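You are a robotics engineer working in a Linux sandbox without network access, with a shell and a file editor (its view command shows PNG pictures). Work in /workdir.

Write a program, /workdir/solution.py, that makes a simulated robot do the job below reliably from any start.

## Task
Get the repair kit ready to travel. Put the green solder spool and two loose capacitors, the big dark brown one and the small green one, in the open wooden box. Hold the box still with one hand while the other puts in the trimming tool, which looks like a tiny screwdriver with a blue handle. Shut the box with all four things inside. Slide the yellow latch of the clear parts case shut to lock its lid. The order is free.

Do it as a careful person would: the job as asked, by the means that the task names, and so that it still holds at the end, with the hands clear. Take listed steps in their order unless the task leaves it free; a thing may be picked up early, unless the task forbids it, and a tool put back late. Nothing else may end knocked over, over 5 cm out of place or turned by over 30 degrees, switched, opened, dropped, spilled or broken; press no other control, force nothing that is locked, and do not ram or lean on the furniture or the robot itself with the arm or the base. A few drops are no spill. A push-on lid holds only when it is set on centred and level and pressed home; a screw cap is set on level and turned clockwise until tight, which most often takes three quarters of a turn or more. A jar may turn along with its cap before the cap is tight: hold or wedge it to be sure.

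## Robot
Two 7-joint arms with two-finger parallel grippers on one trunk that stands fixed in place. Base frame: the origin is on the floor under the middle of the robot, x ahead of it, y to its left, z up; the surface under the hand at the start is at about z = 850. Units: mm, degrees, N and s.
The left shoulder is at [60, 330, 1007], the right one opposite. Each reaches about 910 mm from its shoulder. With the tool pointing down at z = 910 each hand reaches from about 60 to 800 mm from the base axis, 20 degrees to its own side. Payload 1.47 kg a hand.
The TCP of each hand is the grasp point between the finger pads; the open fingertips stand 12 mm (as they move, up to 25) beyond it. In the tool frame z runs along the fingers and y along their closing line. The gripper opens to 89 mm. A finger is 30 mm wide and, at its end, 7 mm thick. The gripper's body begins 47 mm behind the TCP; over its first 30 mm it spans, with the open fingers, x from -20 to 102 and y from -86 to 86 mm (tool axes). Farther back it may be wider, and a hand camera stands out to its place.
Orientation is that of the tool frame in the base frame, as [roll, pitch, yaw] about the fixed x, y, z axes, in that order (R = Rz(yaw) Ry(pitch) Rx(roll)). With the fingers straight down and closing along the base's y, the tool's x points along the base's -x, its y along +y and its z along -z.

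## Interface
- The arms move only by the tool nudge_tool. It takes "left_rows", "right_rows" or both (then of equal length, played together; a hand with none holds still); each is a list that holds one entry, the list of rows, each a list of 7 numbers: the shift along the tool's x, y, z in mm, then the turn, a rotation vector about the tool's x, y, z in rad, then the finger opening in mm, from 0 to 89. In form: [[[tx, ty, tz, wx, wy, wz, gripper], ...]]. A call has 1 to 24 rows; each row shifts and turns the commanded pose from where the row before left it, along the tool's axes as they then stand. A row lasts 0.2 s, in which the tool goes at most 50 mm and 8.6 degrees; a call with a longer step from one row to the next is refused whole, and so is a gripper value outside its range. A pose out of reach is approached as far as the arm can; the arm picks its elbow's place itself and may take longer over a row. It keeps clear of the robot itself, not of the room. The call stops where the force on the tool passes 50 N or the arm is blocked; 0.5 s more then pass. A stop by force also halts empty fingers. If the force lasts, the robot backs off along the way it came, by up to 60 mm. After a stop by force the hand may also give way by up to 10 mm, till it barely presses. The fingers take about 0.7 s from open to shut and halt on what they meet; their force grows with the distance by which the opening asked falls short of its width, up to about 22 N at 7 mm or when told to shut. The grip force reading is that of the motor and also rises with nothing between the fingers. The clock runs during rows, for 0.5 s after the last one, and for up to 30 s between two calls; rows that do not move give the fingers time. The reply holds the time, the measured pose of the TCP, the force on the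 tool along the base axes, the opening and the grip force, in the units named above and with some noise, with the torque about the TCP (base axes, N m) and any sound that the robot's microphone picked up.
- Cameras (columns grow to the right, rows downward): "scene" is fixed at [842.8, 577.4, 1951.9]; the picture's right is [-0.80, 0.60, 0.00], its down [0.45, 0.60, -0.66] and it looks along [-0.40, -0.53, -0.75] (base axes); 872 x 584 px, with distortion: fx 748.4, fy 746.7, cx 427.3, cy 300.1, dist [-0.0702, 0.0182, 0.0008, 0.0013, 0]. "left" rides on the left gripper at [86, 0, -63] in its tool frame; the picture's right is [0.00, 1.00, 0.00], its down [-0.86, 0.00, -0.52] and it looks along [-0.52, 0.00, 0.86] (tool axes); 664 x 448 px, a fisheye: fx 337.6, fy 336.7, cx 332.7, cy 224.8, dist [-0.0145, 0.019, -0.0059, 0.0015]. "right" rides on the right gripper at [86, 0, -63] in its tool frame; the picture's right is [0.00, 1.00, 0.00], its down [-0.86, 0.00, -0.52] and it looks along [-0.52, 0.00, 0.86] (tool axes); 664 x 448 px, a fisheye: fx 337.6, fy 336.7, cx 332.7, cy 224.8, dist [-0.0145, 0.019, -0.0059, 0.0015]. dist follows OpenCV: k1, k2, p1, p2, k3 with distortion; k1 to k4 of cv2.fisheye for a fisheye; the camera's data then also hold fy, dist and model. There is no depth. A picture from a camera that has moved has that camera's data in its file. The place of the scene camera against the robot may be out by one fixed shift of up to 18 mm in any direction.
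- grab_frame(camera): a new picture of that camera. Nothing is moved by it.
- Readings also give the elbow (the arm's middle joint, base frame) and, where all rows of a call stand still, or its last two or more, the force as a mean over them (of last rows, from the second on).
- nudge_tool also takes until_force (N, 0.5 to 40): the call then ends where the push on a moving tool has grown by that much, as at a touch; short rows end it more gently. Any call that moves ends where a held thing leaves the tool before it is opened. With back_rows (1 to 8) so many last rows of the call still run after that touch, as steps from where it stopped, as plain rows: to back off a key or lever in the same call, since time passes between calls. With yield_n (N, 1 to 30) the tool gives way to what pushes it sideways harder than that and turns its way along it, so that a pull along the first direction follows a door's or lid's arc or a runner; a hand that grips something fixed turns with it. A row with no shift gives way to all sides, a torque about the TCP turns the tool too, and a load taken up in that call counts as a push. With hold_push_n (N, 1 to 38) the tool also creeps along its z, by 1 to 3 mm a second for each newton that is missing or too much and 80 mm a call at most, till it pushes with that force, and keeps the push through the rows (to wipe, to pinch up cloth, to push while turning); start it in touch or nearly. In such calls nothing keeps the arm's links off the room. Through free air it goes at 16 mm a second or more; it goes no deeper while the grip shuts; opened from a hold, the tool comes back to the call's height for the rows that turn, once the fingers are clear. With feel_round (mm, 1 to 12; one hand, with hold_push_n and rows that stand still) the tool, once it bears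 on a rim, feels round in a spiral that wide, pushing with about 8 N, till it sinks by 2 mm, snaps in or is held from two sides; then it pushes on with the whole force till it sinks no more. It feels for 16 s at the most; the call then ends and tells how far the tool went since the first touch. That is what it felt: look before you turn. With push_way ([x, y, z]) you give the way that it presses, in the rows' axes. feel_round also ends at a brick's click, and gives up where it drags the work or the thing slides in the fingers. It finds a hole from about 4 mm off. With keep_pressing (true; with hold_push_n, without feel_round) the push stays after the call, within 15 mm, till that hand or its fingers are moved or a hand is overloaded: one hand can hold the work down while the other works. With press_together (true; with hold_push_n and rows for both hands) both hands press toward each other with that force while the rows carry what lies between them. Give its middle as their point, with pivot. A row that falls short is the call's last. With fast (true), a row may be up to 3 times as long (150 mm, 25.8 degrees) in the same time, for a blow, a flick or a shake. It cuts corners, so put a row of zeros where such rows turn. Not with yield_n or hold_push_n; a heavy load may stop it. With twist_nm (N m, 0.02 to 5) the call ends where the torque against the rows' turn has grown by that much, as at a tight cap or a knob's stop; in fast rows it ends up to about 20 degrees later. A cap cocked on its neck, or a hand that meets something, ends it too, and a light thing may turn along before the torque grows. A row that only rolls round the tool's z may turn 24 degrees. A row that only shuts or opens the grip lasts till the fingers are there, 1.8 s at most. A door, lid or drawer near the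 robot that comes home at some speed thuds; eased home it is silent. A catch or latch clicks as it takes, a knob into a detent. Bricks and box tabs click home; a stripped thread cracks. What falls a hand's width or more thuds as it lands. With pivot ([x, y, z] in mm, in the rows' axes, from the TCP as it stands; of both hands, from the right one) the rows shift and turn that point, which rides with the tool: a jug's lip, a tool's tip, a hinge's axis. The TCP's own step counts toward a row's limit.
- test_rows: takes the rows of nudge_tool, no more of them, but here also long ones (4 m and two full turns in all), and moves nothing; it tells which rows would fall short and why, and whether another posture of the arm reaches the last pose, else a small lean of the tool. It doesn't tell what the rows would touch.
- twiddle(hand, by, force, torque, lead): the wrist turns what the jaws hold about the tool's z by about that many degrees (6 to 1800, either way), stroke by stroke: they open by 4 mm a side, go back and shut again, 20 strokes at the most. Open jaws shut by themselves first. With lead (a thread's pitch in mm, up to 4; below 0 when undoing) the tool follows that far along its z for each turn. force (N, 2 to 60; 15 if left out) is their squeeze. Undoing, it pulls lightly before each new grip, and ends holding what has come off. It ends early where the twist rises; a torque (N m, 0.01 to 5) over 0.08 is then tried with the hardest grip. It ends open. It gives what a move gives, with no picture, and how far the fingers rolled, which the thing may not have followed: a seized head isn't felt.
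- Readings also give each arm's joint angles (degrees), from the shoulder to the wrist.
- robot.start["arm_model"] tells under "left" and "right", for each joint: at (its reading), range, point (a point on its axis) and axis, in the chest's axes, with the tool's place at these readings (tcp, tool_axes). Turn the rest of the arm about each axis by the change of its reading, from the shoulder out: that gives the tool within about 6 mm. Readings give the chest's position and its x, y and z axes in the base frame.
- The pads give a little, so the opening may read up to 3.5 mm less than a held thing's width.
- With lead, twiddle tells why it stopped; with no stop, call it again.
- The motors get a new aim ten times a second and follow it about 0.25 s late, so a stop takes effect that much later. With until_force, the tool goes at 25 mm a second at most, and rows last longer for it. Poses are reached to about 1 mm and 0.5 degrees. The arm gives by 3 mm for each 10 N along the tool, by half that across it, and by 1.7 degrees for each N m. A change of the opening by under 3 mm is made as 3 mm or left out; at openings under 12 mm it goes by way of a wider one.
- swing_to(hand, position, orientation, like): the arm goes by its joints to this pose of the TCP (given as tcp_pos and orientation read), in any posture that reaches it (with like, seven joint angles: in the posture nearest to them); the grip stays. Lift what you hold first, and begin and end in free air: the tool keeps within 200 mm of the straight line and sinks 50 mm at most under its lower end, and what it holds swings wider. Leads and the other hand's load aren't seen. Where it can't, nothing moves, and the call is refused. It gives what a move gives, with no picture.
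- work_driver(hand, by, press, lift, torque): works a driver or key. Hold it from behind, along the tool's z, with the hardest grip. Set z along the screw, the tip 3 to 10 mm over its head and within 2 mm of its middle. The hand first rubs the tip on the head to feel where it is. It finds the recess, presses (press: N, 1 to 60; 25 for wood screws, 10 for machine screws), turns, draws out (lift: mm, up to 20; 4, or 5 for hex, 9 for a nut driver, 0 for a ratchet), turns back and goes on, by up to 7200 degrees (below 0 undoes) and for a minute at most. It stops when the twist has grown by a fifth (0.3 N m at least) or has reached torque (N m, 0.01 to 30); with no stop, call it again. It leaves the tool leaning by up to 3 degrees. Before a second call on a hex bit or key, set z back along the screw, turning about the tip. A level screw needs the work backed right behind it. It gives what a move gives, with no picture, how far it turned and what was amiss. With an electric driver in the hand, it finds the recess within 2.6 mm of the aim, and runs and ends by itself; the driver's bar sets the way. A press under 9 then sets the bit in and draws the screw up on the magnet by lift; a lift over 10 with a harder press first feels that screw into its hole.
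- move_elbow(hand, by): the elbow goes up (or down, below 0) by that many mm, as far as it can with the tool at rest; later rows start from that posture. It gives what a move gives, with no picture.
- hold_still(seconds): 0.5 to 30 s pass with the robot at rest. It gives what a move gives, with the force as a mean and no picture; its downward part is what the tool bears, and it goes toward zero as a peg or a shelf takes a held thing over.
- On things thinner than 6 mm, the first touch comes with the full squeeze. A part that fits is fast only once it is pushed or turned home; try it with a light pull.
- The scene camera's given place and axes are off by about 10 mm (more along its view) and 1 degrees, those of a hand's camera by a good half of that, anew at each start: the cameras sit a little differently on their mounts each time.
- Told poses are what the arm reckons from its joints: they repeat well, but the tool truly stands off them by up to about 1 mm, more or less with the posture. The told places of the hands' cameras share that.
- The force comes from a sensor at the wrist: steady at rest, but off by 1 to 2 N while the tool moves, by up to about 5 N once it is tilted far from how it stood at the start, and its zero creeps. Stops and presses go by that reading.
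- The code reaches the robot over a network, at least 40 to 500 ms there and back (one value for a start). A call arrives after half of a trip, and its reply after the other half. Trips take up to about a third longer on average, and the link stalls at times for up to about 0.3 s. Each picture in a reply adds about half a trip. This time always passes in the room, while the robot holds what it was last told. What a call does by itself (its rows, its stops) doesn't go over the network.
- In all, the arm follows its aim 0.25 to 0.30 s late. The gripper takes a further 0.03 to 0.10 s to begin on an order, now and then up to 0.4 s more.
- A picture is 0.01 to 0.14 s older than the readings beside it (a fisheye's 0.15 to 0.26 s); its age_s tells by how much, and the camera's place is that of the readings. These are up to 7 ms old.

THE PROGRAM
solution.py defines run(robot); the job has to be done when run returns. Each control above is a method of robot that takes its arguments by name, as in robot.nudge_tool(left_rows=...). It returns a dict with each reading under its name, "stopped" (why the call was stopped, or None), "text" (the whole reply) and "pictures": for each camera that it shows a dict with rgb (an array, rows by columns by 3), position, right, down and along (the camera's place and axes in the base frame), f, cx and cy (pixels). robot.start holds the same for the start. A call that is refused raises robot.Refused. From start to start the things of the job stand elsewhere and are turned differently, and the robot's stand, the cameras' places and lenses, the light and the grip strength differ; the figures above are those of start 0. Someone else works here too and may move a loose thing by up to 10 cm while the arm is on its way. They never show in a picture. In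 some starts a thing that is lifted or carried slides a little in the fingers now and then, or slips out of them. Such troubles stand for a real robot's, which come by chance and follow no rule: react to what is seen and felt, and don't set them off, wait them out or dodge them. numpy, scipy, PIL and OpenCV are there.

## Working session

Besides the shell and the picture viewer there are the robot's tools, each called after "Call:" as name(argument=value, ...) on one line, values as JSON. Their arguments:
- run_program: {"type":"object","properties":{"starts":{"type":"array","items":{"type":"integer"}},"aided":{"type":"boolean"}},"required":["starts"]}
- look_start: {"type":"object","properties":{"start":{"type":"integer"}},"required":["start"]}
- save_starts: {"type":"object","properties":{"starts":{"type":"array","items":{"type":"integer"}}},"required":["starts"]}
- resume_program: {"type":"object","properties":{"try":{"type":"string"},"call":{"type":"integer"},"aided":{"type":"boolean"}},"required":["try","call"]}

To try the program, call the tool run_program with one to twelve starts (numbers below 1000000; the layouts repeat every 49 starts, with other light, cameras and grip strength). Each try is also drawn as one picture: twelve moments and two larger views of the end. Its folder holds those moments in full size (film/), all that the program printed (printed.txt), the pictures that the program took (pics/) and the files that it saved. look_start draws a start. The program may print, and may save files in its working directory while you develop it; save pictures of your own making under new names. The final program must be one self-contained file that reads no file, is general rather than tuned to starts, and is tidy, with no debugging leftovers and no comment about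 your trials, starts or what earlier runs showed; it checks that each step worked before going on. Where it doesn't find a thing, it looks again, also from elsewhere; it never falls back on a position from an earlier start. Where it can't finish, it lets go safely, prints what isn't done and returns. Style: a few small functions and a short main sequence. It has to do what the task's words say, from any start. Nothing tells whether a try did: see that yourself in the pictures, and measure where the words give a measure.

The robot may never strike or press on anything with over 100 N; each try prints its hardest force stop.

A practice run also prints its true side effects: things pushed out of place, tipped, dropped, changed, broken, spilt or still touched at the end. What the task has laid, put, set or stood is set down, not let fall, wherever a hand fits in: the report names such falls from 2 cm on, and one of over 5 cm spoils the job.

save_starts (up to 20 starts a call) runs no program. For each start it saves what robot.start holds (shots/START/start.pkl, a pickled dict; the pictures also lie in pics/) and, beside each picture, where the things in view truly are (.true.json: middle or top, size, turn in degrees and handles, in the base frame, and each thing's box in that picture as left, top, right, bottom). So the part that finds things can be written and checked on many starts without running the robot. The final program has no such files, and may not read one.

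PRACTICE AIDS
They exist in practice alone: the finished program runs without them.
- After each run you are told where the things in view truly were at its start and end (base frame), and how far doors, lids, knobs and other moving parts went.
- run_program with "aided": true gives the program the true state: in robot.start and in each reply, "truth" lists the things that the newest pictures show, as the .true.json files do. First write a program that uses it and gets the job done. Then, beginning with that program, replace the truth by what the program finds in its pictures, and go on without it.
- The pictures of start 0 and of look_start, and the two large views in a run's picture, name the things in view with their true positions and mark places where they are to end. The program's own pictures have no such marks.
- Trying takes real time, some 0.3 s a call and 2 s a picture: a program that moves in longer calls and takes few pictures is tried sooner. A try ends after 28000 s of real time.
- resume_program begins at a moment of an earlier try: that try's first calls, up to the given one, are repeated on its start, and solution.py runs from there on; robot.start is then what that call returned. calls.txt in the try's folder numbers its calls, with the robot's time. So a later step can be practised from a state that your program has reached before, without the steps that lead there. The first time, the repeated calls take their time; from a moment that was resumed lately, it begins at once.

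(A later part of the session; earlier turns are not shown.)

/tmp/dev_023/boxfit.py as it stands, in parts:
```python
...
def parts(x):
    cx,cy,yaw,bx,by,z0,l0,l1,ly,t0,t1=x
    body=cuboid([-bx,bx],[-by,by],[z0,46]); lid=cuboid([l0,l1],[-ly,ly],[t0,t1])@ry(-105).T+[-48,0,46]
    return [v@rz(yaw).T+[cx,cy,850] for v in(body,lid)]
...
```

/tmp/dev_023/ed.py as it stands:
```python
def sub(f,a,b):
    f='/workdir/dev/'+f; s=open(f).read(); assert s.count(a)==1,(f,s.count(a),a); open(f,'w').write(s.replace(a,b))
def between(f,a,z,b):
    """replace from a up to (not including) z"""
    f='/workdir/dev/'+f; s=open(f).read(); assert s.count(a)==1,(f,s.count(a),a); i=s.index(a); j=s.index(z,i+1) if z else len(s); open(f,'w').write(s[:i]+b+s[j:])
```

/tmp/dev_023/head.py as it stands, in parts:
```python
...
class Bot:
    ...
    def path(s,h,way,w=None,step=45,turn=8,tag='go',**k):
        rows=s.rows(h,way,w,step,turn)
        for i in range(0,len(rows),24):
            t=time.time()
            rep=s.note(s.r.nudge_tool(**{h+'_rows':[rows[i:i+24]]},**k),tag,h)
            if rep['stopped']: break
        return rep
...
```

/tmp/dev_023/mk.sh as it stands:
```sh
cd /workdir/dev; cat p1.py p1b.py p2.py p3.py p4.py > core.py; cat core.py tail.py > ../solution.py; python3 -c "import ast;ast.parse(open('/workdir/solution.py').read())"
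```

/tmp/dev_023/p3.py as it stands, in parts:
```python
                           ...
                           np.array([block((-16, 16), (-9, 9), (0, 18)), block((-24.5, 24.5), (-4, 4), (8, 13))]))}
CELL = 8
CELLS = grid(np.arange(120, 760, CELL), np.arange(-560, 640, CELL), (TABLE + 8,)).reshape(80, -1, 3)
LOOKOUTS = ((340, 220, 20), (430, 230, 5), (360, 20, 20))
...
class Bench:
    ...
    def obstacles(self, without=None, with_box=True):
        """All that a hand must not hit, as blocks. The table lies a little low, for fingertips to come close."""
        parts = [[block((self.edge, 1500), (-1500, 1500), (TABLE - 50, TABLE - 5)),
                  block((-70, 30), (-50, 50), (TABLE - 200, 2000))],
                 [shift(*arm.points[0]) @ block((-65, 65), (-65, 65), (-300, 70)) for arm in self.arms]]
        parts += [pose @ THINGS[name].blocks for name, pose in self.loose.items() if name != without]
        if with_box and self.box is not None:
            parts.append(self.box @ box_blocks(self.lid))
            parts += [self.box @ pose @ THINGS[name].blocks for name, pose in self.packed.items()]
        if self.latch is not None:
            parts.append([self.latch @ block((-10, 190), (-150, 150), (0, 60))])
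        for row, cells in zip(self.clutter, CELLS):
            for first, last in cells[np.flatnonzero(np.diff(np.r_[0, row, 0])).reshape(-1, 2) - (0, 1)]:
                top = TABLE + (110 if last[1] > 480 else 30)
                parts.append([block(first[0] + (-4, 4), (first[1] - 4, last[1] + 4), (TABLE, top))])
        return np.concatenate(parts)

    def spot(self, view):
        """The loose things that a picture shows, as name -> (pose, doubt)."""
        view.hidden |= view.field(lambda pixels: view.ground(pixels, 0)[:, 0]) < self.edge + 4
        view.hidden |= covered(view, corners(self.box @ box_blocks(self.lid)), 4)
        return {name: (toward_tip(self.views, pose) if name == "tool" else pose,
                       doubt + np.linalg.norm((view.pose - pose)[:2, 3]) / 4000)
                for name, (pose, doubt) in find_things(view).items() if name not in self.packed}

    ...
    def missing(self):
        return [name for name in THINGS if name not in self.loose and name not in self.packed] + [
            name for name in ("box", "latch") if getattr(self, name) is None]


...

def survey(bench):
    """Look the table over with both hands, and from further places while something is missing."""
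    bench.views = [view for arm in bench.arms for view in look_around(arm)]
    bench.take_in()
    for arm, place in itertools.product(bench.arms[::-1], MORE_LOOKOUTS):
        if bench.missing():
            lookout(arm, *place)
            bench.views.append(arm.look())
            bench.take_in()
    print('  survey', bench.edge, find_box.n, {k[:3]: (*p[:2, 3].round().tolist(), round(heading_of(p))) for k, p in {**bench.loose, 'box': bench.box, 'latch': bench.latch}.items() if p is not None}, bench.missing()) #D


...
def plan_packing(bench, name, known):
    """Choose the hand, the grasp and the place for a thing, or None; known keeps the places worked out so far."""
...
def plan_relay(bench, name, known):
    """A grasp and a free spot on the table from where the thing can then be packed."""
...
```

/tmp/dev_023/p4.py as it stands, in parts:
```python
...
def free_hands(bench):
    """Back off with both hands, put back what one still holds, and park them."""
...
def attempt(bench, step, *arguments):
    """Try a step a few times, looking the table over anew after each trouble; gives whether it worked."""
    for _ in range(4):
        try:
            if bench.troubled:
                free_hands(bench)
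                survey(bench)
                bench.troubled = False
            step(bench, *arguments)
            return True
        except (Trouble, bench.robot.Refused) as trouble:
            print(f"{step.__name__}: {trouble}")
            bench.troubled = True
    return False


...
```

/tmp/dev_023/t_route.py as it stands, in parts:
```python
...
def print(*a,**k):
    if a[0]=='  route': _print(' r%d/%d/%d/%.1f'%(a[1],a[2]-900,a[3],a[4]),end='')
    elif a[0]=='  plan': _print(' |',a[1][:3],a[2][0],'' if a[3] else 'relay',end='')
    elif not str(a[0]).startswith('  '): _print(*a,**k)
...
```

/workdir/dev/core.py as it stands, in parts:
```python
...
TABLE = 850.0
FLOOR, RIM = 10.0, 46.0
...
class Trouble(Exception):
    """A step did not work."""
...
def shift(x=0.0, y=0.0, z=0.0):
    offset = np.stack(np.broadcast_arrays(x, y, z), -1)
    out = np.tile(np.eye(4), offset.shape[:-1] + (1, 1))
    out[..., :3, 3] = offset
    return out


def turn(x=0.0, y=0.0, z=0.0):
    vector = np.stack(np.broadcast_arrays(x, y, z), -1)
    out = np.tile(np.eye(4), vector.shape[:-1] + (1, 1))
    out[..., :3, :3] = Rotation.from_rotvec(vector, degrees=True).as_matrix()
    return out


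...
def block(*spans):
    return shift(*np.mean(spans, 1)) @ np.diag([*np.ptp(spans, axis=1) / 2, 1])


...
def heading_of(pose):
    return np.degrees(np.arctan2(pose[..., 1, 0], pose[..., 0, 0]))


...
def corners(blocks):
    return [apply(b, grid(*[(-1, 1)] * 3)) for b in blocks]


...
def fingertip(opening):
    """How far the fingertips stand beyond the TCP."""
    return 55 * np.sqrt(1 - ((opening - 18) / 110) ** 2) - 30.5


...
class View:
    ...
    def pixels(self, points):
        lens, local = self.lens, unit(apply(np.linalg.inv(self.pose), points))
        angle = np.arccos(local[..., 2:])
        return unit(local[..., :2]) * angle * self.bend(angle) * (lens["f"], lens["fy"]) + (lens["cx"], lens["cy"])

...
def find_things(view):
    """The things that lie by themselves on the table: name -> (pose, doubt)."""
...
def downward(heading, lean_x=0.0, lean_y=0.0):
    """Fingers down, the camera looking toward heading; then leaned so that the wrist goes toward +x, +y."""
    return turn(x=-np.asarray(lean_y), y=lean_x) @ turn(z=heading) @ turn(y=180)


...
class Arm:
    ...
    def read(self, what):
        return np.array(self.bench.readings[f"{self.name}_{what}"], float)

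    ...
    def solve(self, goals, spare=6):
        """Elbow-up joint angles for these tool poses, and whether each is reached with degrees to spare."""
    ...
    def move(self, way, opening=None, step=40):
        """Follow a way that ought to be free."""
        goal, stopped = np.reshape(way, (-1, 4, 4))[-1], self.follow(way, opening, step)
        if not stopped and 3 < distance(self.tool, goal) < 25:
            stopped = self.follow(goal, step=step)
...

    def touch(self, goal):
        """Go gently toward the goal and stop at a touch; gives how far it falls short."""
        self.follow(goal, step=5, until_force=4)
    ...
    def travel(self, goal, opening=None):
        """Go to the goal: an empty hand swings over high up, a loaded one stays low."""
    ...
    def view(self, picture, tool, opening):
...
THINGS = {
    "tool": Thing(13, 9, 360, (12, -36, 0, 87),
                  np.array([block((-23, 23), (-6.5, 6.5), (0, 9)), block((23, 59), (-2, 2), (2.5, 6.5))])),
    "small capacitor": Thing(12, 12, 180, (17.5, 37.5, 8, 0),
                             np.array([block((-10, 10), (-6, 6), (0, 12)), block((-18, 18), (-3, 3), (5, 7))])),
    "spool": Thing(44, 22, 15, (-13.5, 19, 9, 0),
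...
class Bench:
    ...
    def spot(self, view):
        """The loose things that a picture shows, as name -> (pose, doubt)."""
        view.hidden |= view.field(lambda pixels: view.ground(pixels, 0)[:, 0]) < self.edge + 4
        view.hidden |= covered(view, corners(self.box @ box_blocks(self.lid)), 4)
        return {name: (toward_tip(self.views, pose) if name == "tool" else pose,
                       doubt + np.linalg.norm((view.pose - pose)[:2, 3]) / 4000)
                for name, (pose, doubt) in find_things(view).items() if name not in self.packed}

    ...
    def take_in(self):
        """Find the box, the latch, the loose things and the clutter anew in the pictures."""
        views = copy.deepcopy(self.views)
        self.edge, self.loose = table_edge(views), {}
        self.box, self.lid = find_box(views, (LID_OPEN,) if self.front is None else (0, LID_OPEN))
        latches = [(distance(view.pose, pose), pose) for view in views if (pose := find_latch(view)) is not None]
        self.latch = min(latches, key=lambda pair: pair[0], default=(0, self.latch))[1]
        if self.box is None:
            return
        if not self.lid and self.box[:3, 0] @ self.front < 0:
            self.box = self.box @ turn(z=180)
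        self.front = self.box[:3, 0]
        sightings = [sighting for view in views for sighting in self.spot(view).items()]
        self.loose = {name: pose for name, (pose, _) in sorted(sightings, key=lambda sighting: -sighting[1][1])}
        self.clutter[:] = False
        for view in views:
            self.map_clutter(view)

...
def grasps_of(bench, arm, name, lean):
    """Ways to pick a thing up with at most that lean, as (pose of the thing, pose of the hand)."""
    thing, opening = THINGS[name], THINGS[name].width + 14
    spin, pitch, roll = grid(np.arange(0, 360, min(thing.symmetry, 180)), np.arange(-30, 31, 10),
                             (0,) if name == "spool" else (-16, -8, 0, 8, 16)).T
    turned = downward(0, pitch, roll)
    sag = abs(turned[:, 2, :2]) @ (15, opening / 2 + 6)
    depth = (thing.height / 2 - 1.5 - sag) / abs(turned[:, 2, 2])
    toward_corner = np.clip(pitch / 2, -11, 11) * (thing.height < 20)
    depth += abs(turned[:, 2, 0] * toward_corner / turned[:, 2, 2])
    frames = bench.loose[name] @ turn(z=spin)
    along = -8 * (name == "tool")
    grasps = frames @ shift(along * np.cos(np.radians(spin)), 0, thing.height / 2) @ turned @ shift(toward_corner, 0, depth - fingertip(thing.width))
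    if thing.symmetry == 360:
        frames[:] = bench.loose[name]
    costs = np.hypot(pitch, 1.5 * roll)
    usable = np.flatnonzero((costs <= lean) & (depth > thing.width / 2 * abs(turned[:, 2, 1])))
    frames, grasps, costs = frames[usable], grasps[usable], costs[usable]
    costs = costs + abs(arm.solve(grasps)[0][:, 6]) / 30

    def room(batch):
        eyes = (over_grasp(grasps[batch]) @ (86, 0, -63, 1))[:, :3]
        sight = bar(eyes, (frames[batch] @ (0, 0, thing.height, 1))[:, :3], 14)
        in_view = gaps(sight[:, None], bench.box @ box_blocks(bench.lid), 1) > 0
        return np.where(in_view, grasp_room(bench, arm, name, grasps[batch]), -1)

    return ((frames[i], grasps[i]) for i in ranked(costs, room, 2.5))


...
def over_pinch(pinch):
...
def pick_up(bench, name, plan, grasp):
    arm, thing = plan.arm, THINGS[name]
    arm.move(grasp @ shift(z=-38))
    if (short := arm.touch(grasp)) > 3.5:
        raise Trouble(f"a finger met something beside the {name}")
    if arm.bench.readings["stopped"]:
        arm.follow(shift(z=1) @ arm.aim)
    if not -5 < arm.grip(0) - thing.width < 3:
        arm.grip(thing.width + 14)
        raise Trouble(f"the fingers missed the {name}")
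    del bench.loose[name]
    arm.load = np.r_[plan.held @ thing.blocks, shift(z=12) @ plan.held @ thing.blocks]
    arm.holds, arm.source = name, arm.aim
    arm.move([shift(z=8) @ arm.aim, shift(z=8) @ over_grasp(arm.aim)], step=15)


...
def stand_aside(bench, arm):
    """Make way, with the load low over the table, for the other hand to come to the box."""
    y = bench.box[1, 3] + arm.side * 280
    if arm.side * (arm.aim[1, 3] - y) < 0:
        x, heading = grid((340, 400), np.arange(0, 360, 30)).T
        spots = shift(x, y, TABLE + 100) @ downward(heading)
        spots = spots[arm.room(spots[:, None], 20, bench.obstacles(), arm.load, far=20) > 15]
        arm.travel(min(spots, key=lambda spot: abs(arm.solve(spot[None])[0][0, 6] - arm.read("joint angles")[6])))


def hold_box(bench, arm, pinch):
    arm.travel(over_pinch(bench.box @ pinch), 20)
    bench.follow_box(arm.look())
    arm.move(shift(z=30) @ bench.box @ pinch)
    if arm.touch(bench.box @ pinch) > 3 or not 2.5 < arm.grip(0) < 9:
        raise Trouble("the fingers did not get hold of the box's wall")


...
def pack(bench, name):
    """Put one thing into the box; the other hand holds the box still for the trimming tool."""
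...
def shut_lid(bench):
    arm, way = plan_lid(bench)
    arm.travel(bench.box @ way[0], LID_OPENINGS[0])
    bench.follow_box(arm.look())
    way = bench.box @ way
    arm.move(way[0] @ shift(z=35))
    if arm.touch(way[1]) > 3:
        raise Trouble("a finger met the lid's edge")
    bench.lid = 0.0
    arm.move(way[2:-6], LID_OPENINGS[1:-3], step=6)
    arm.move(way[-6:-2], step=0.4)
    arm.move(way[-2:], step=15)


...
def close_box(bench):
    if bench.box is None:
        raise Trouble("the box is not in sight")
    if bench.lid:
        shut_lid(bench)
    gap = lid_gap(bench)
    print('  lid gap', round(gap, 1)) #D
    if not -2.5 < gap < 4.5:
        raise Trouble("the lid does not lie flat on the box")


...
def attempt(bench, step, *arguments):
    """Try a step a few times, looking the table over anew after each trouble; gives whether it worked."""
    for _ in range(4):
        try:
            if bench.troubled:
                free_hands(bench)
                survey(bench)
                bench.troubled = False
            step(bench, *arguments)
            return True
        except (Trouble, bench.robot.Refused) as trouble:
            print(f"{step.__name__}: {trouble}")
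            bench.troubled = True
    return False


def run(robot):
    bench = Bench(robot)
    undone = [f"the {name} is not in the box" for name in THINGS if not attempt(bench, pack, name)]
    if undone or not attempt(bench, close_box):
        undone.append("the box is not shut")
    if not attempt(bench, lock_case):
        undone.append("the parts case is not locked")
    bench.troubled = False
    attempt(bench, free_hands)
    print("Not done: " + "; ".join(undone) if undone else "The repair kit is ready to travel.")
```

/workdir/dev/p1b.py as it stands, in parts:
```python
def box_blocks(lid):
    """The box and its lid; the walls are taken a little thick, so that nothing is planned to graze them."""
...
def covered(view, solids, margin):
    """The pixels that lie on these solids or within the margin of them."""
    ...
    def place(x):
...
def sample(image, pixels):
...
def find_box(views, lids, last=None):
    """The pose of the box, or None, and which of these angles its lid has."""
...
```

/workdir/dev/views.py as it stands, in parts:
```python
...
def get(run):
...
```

View /workdir/runs/024_start1/film.png

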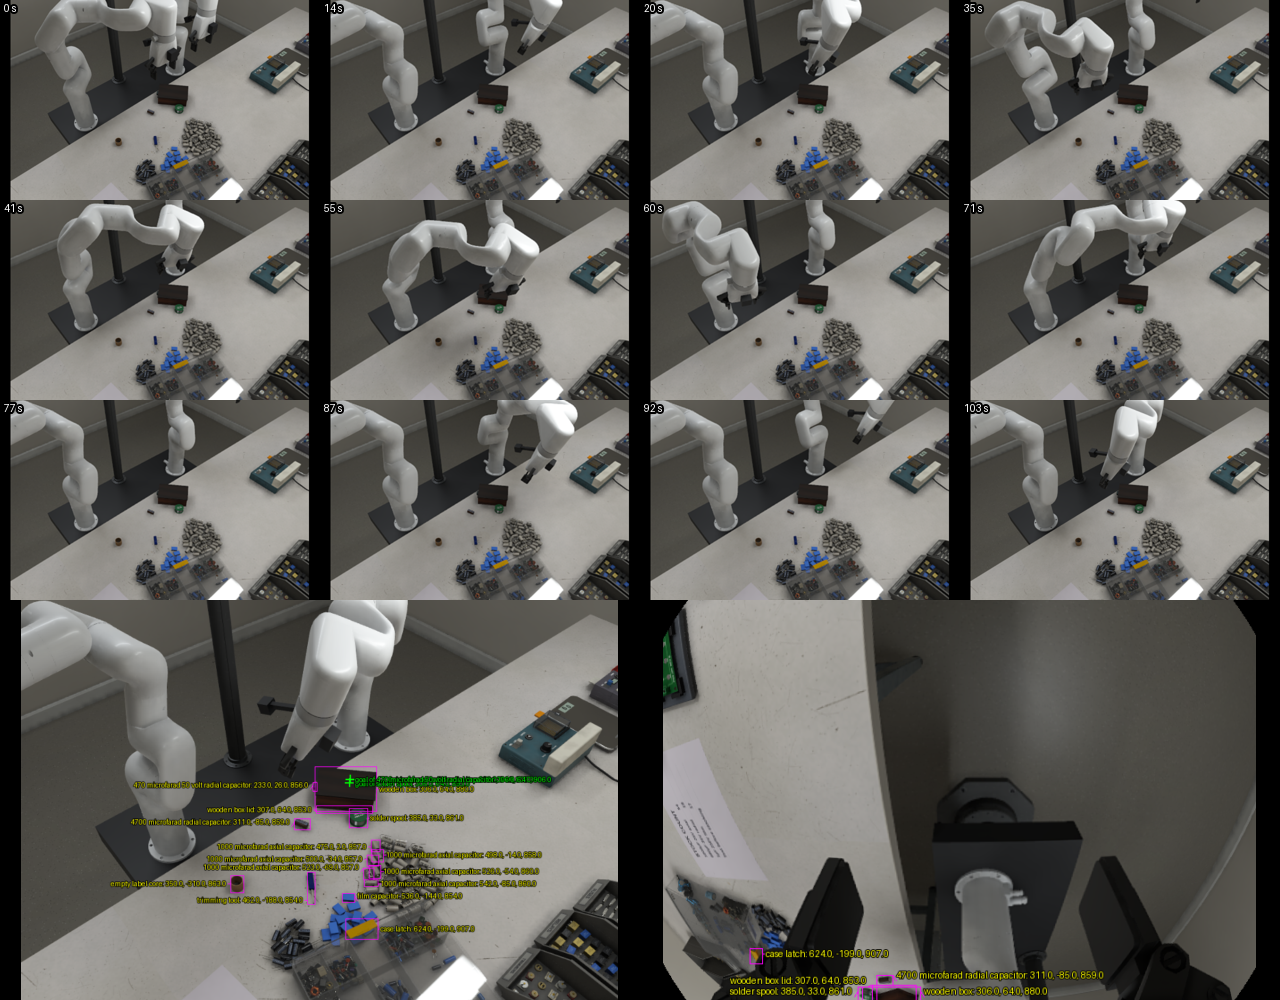

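```bash
cd /workdir/dev; python3 - <<'E'
from ed import *
sub('p3.py','''            parts.append([self.latch @ block((-10, 190), (-150, 150), (0, 60))])
''','''            parts.append(self.latch @ CASE)
''')
sub('p3.py','''CELL = 8
''','''CASE = block((-10, 190), (-150, 150), (0, 60))[None]
CELL = 8
''')
sub('p3.py','''        view.hidden |= covered(view, corners(self.box @ box_blocks(self.lid)), 4)
''','''        view.hidden |= covered(view, corners(self.box @ box_blocks(self.lid)), 4)
        if self.latch is not None:
            view.hidden |= covered(view, corners(self.latch @ CASE), 0)
''')
sub('p3.py','''def survey(bench):
    """Look the table over with both hands, and from further places while something is missing."""
''','''def survey(bench, thorough=False):
    """Look the table over with both hands, and from further places while something is missing."""
''')
sub('p3.py','''        if bench.missing():
            lookout''','''        if thorough or bench.missing():
            lookout''')
sub('p3.py',"bench.edge, find_box.n,","bench.edge, getattr(find_box, 'n', 0),")
sub('p4.py','''    for _ in range(4):
        try:
            if bench.troubled:
                free_hands(bench)
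                survey(bench)
''','''    for count in range(4):
        try:
            if bench.troubled:
                free_hands(bench)
                survey(bench, thorough=count == 2)
''')
E
sh mk.sh; cat > _a.py <<'E'
from views import *
b,V,C=get('024_start35'); print({k:(p[:2,3].round(),round(heading_of(p))) for k,p in b.loose.items()})
for v in V:
    s=b.spot(copy.deepcopy(v)); print(v.i,{k[:3]:(*p[:2,3].round().tolist(),round(heading_of(p)),round(d,2)) for k,(p,d) in s.items()})
import time; t=time.time()
p=plan_packing(b,'big capacitor',{}); print(p and (p.arm.name,p.held.round(2)),time.time()-t)
if not p: p=plan_relay(b,'big capacitor',{}); print(p.arm.name,p.held.round(2),p.place[:3,3],time.time()-t)
E
python3 _a.py
```

```text
{'big capacitor': (array([ 223., -244.]), 90), 'tool': (array([ 330., -211.]), -106), 'small capacitor': (array([ 302., -419.]), 69), 'spool': (array([315.,  43.]), 73)}
5 {'spo': (315.0, 46.0, 115, np.float64(0.05)), 'too': (330.0, -207.0, -106, np.float64(0.17))}
8 {'spo': (316.0, 45.0, 100, np.float64(0.13))}
11 {'spo': (315.0, 45.0, 56, np.float64(0.02)), 'too': (330.0, -208.0, -106, np.float64(0.08)), 'sma': (302.0, -414.0, 71, np.float64(0.14))}
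15 {'sma': (302.0, -419.0, 68, np.float64(0.09)), 'too': (330.0, -211.0, -106, np.float64(0.02)), 'spo': (315.0, 43.0, 72, np.float64(0.07)), 'big': (223.0, -244.0, 90, np.float64(0.13))}
18 {'sma': (302.0, -419.0, 65, np.float64(0.08)), 'too': (330.0, -211.0, -107, np.float64(0.02))}
21 {'sma': (302.0, -419.0, 69, np.float64(0.14)), 'too': (330.0, -211.0, -107, np.float64(0.08)), 'big': (223.0, -243.0, 87, np.float64(0.18)), 'spo': (315.0, 43.0, 73, np.float64(0.02))}
24 {'too': (331.0, -211.0, -106, np.float64(0.06)), 'big': (224.0, -244.0, 88, np.float64(0.18)), 'spo': (315.0, 43.0, 57, np.float64(0.05))}
27 {'sma': (302.0, -419.0, 64, np.float64(0.13)), 'too': (331.0, -211.0, -107, np.float64(0.07)), 'big': (226.0, -243.0, 86, np.float64(0.23)), 'spo': (315.0, 43.0, 125, np.float64(0.05))}
30 {'sma': (302.0, -419.0, 69, np.float64(0.05)), 'too': (330.0, -210.0, -106, np.float64(0.04)), 'spo': (315.0, 44.0, 74, np.float64(0.1))}
33 {'sma': (302.0, -419.0, 66, np.float64(0.08)), 'too': (330.0, -210.0, -105, np.float64(0.05)), 'spo': (314.0, 43.0, 111, np.float64(0.12))}
36 {'too': (331.0, -210.0, -104, np.float64(0.12)), 'big': (223.0, -243.0, 86, np.float64(0.21)), 'spo': (316.0, 44.0, 72, np.float64(0.04))}
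40 {'spo': (314.0, 45.0, 142, np.float64(0.04)), 'too': (330.0, -207.0, -105, np.float64(0.1)), 'big': (223.0, -239.0, 90, np.float64(0.19))}
43 {'spo': (316.0, 45.0, 8, np.float64(0.03)), 'too': (331.0, -208.0, -105, np.float64(0.1))}
('right', array([[-0.98,  0.  , -0.17,  6.56],
       [-0.  ,  1.  ,  0.  ,  0.  ],
       [ 0.17, -0.  , -0.98, 27.51],
       [ 0.  ,  0.  ,  0.  ,  1.  ]])) 0.14383172988891602
```

```bash
cd /workdir; grep -h heard runs/02[34]_*/out.txt | sed 's/.* [0-9]* \([a-z_>]*\) [lr] .*heard/\1/' | cut -c1-90 | sed 's/[0-9.]\+/N/g' | sort | uniq -c; for r in 023_start22 023_start30 024_start34 024_start38; do grep 'shut_lid' runs/$r/out.txt | grep -v travel | cut -c1-60,100-220 | tail -6; echo; done
```

```text
      3 close_box>shut_lid: thud
  # 122 274 close_box>shut_lid l [401.8, 266.7, 940.7] F [0. 10, 24, 80] 
  # 123 280 close_box>shut_lid l [400.5, 267.2, 931.5] F [0. 10, 22, 80] 
  # 124 286 close_box>shut_lid l [399.4, 267.9, 923.0] F [1. 10, 20, 79] 
  # 125 292 close_box>shut_lid l [394.1, 268.5, 919.4] F [1. 10, 20, 79] 
  # 126 296 close_box>shut_lid l [388.4, 270.1, 919.5] F [0. 10, 21, 79] 
  # 127 298 close_box>shut_lid l [378.5, 272.7, 990.1] F [1. 9, 40, 80] 

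  # 119 221 close_box>shut_lid r [337.1, 54.3, 940.0] F [-0. -38, 40, -7] 
  # 120 226 close_box>shut_lid r [335.0, 54.0, 929.9] F [-1. -39, 38, -5] 
  # 121 232 close_box>shut_lid r [334.9, 54.1, 922.1] F [-0. -41, 38, -3]  heard: thud
  # 122 237 close_box>shut_lid r [328.6, 53.2, 918.8] F [-0. -41, 37, -2] 
  # 123 241 close_box>shut_lid r [323.1, 52.6, 919.0] F [-0. -41, 38, -2] 
  # 124 243 close_box>shut_lid r [313.1, 51.5, 989.4] F [-0., -31, 47, -12] 

  # 116 228 close_box>shut_lid l [472.0, 132.3, 940.3] F [-02, 24, 86, -54] 
  # 117 234 close_box>shut_lid l [473.9, 133.4, 930.4] F [0.03, 24, 85, -55] 
  # 118 240 close_box>shut_lid l [474.0, 133.4, 921.7] F [-04, 24, 84, -55] 
  # 119 245 close_box>shut_lid l [479.2, 135.9, 918.5] F [-003, 25, 84, -56] 
  # 120 249 close_box>shut_lid l [483.7, 139.0, 919.8] F [-0102, 24, 84, -56] 
  # 121 251 close_box>shut_lid l [492.7, 144.6, 990.1] F [-0, 23, 95, -53] 

  # 120 245 close_box>shut_lid l [408.2, 351.4, 939.8] F [-0161, -16, 36, -28] 
  # 121 250 close_box>shut_lid l [406.8, 349.7, 930.7] F [-0162, -17, 35, -27] 
  # 122 256 close_box>shut_lid l [406.4, 349.8, 921.8] F [-0163, -17, 33, -26] 
  # 123 261 close_box>shut_lid l [401.9, 345.0, 918.4] F [-064, -17, 33, -25] 
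  # 124 265 close_box>shut_lid l [397.9, 341.7, 918.5] F [-065, -16, 34, -25] 
  # 125 267 close_box>shut_lid l [391.5, 333.6, 989.4] F [-058, -12, 48, -31] 
```

```bash
cd /workdir/dev; cat > t_false.py <<'E'
from views import *
runs=sorted(os.path.basename(d) for d in glob.glob('/workdir/runs/02[034]_*') if not d.endswith(('_start1','_start36')))
for run in runs:
    b,V,C=get(run); ref=dict(b.loose); out=[]
    for v in copy.deepcopy(V):
        for n,p in ref.items(): v.hidden|=covered(v,corners(p@THINGS[n].blocks),8)
        out+=[(n[:3],*p[:2,3].round().tolist(),round(float(d),2)) for n,(p,d) in b.spot(v).items()]
    print(run,out,flush=True)
E
python3 t_false.py
```

```text
020_start22 []
020_start26 []
020_start27 []
020_start28 []
020_start29 [('spo', 634.0, 479.0, 0.26)]
020_start65 []
023_start22 []
023_start28 []
023_start30 []
023_start31 []
023_start32 []
023_start33 []
024_start34 []
024_start35 []
024_start37 []
024_start38 []
```

```bash
cd /workdir/dev; python3 - <<'E'
from ed import *
sub('p3.py','''                for name, (pose, doubt) in find_things(view).items() if name not in self.packed}''','''                for name, (pose, doubt) in find_things(view).items()}''')
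sub('p3.py','''        self.loose = {name: pose for name, (pose, _) in sorted(sightings, key=lambda sighting: -sighting[1][1])}
''','''        for name, (pose, doubt) in sorted(sightings, key=lambda sighting: -sighting[1][1]):
            if name not in self.packed or doubt < 0.12:
                self.packed.pop(name, None)
                self.loose[name] = pose
''')
sub('p4.py','''    arm.move(shift(z=30) @ bench.box @ pinch)
''','''    arm.touch(over_pinch(bench.box @ pinch))
''')
sub('p4.py','''    arm.move(way[0] @ shift(z=35))
''','''    arm.touch(way[0] @ shift(z=35))
''')
sub('p4.py','if (short := arm.touch(grasp)) > 3.5:','if arm.touch(grasp) > 3.5:')
sub('p4.py','if arm.bench.readings["stopped"]:','if bench.readings["stopped"]:')
sub('p4.py','''        arm.travel(min(spots, key=lambda spot: abs(arm.solve(spot[None])[0][0, 6] - arm.read("joint angles")[6])))
''','''        if len(spots):
            arm.travel(spots[np.argmin(abs(arm.solve(spots)[0][:, 6] - arm.read("joint angles")[6]))])
''')
sub('p4.py','''    if bench.box is None:
        raise Trouble("the box is not in sight")
    if bench.lid:
''','''    for name in THINGS:
        if name not in bench.packed:
            pack(bench, name)
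    if bench.box is None:
        raise Trouble("the box is not in sight")
    if bench.lid:
''')
sub('p4.py','''    undone = [f"the {name} is not in the box" for name in THINGS if not attempt(bench, pack, name)]
''','''    for name in 2 * list(THINGS):
        if name not in bench.packed:
            attempt(bench, pack, name)
    undone = [f"the {name} is not in the box" for name in THINGS if name not in bench.packed]
''')
sub('p4.py','except (Trouble, bench.robot.Refused) as trouble:','except (Trouble, ValueError, bench.robot.Refused) as trouble:')
E
sh mk.sh; grep -v '#D$' core.py | awk 'length>120 {print FNR": "length": "$0}'; python3 -m pyflakes core.py 2>&1 | head; cat t_rand.py
```

```text
315: 125:     points = marks @ turn(z=tries[:, 2])[:, :3, :3].swapaxes(1, 2) + np.c_[tries[:, :2], np.full(len(tries), TABLE)][:, None]
319: 122:         cost = cost + np.nan_to_num(sample(np.minimum(off_wood, 25) + 3 * view.hidden, view.pixels(points)), nan=3).sum(1)
507: 123:         housing = shift(*self.points[0]) @ turn(z=-self.side * (joints[:, 0] + 90)) @ block((0, 105), (-35, 35), (-60, 90))
653: 121:         return self.bench.robot.grab_frame(camera=self.name)["pictures"][self.name], self.tool, float(self.read("width"))
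825: 149:     grasps = frames @ shift(along * np.cos(np.radians(spin)), 0, thing.height / 2) @ turned @ shift(toward_corner, 0, depth - fingertip(thing.width))
1143: 121:     ways = bench.box @ shift(25, 0, RIM + 6.4 + fingertip(20) + np.array([40, 8])) @ downward(np.arange(4) * 90)[:, None]
python3.13: No module named pyflakes
"""random layouts through the kinematic dry run; usage: t_rand.py seed0 seed1"""
import sys,traceback
src=open('t_route.py').read()
exec(src[:src.index('for s in [int')])
def rand_world(seed):
    r=np.random.default_rng(seed); S=[s for s in tr.starts() if s<49 and s!=1]
    b=world(int(r.choice(S))); b.readings=dict(b.readings); b.loose={}; box0=b.box; b.box=None
    while True:
        o=world(int(r.choice(S))).box; box=shift(*o[:2,3]+r.normal(0,35,2),TABLE)@turn(z=r.uniform(0,360))
        if min(c[:,0].min() for c in corners(box@box_blocks(105)[:1]))>b.edge+5 and gaps((box@box_blocks(105))[None],b.obstacles()[1:],50)[0]>20 and np.linalg.norm(box[:2,3]-(60,330))>225: break
    b.box=box
    for k in THINGS:
        while True:
            p=shift(r.uniform(b.edge+25,500),r.uniform(-385,140),TABLE)@turn(z=r.uniform(0,360))
            if gaps((p@THINGS[k].blocks)[None],b.obstacles()[1:],50)[0]>28 and np.linalg.norm(p[:2,3]-(60,-330))>165: break
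        b.loose[k]=p
    return b
if __name__=='__main__':
  out=[]
  def print(*a,**k):
    if a[0]=='  plan' and not a[3]: out.append('relay '+a[1][:3])
  for s in range(int(sys.argv[1]),int(sys.argv[2])) if len(sys.argv)==3 else map(int,sys.argv[1:]):
    b=rand_world(s); t=time.time(); out.clear(); info=str([*b.box[:2,3].round().tolist(),round(heading_of(b.box))])
    try:
        for a in b.arms: lookout(a,*LOOKOUTS[-1])
        for k in THINGS: pack(b,k)
        shut_lid(b); lid_gap(b); lock(b)
        for a in b.arms: a.park()
    except Trouble as e: out.append('TROUBLE %s %s %s'%(e,k[:3],[f.name for f in traceback.extract_tb(e.__traceback__)][1:-1]))
    _print(s,info,'%.0fs'%(time.time()-t),*out,flush=True)
```

```bash
cd /workdir/dev; python3 - <<'E'
from ed import *
sub('p4.py','''    arm.touch(over_pinch(bench.box @ pinch))
''','''    arm.move(over_pinch(bench.box @ pinch))
''')
sub('p4.py','''    arm.touch(way[0] @ shift(z=35))
''','''    arm.move(way[0])
''')
sub('p1b.py','''    points = marks @ turn(z=tries[:, 2])[:, :3, :3].swapaxes(1, 2) + np.c_[tries[:, :2], np.full(len(tries), TABLE)][:, None]
''','''    poses = shift(tries[:, 0], tries[:, 1], TABLE) @ turn(z=tries[:, 2])
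    points = marks @ poses[:, :3, :3].swapaxes(1, 2) + poses[:, None, :3, 3]
''')
sub('p1b.py','''        cost = cost + np.nan_to_num(sample(np.minimum(off_wood, 25) + 3 * view.hidden, view.pixels(points)), nan=3).sum(1)
''','''        penalty = sample(np.minimum(off_wood, 25) + 3 * view.hidden, view.pixels(points))
        cost = cost + np.nan_to_num(penalty, nan=3).sum(1)
''')
sub('p2.py','''        housing = shift(*self.points[0]) @ turn(z=-self.side * (joints[:, 0] + 90)) @ block((0, 105), (-35, 35), (-60, 90))
''','''        shoulder = shift(*self.points[0]) @ turn(z=-self.side * (joints[:, 0] + 90))
        housing = shoulder @ block((0, 105), (-35, 35), (-60, 90))
''')
sub('p2.py','''        return self.bench.robot.grab_frame(camera=self.name)["pictures"][self.name], self.tool, float(self.read("width"))
''','''        picture = self.bench.robot.grab_frame(camera=self.name)["pictures"][self.name]
        return picture, self.tool, float(self.read("width"))
''')
sub('p3.py','''    along = -8 * (name == "tool")
    grasps = frames @ shift(along * np.cos(np.radians(spin)), 0, thing.height / 2) @ turned @ shift(toward_corner, 0, depth - fingertip(thing.width))
''','''    middle = shift(-8 * (name == "tool") * np.cos(np.radians(spin)), 0, thing.height / 2)
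    grasps = frames @ middle @ turned @ shift(toward_corner, 0, depth - fingertip(thing.width))
''')
sub('p4.py','''    ways = bench.box @ shift(25, 0, RIM + 6.4 + fingertip(20) + np.array([40, 8])) @ downward(np.arange(4) * 90)[:, None]
''','''    heights = RIM + 6.4 + fingertip(20) + np.array([40, 8])
    ways = bench.box @ shift(25, 0, heights) @ downward(np.arange(4) * 90)[:, None]
''')
E
sh mk.sh; cp core.py /tmp/core_rand.py
(OMP_NUM_THREADS=1 timeout 3000 python3 t_rand.py 1000 1120 > /tmp/rand1.txt 2>&1 &) ; sleep 5; cat /tmp/rand1.txt
```

```text
(no output)
```

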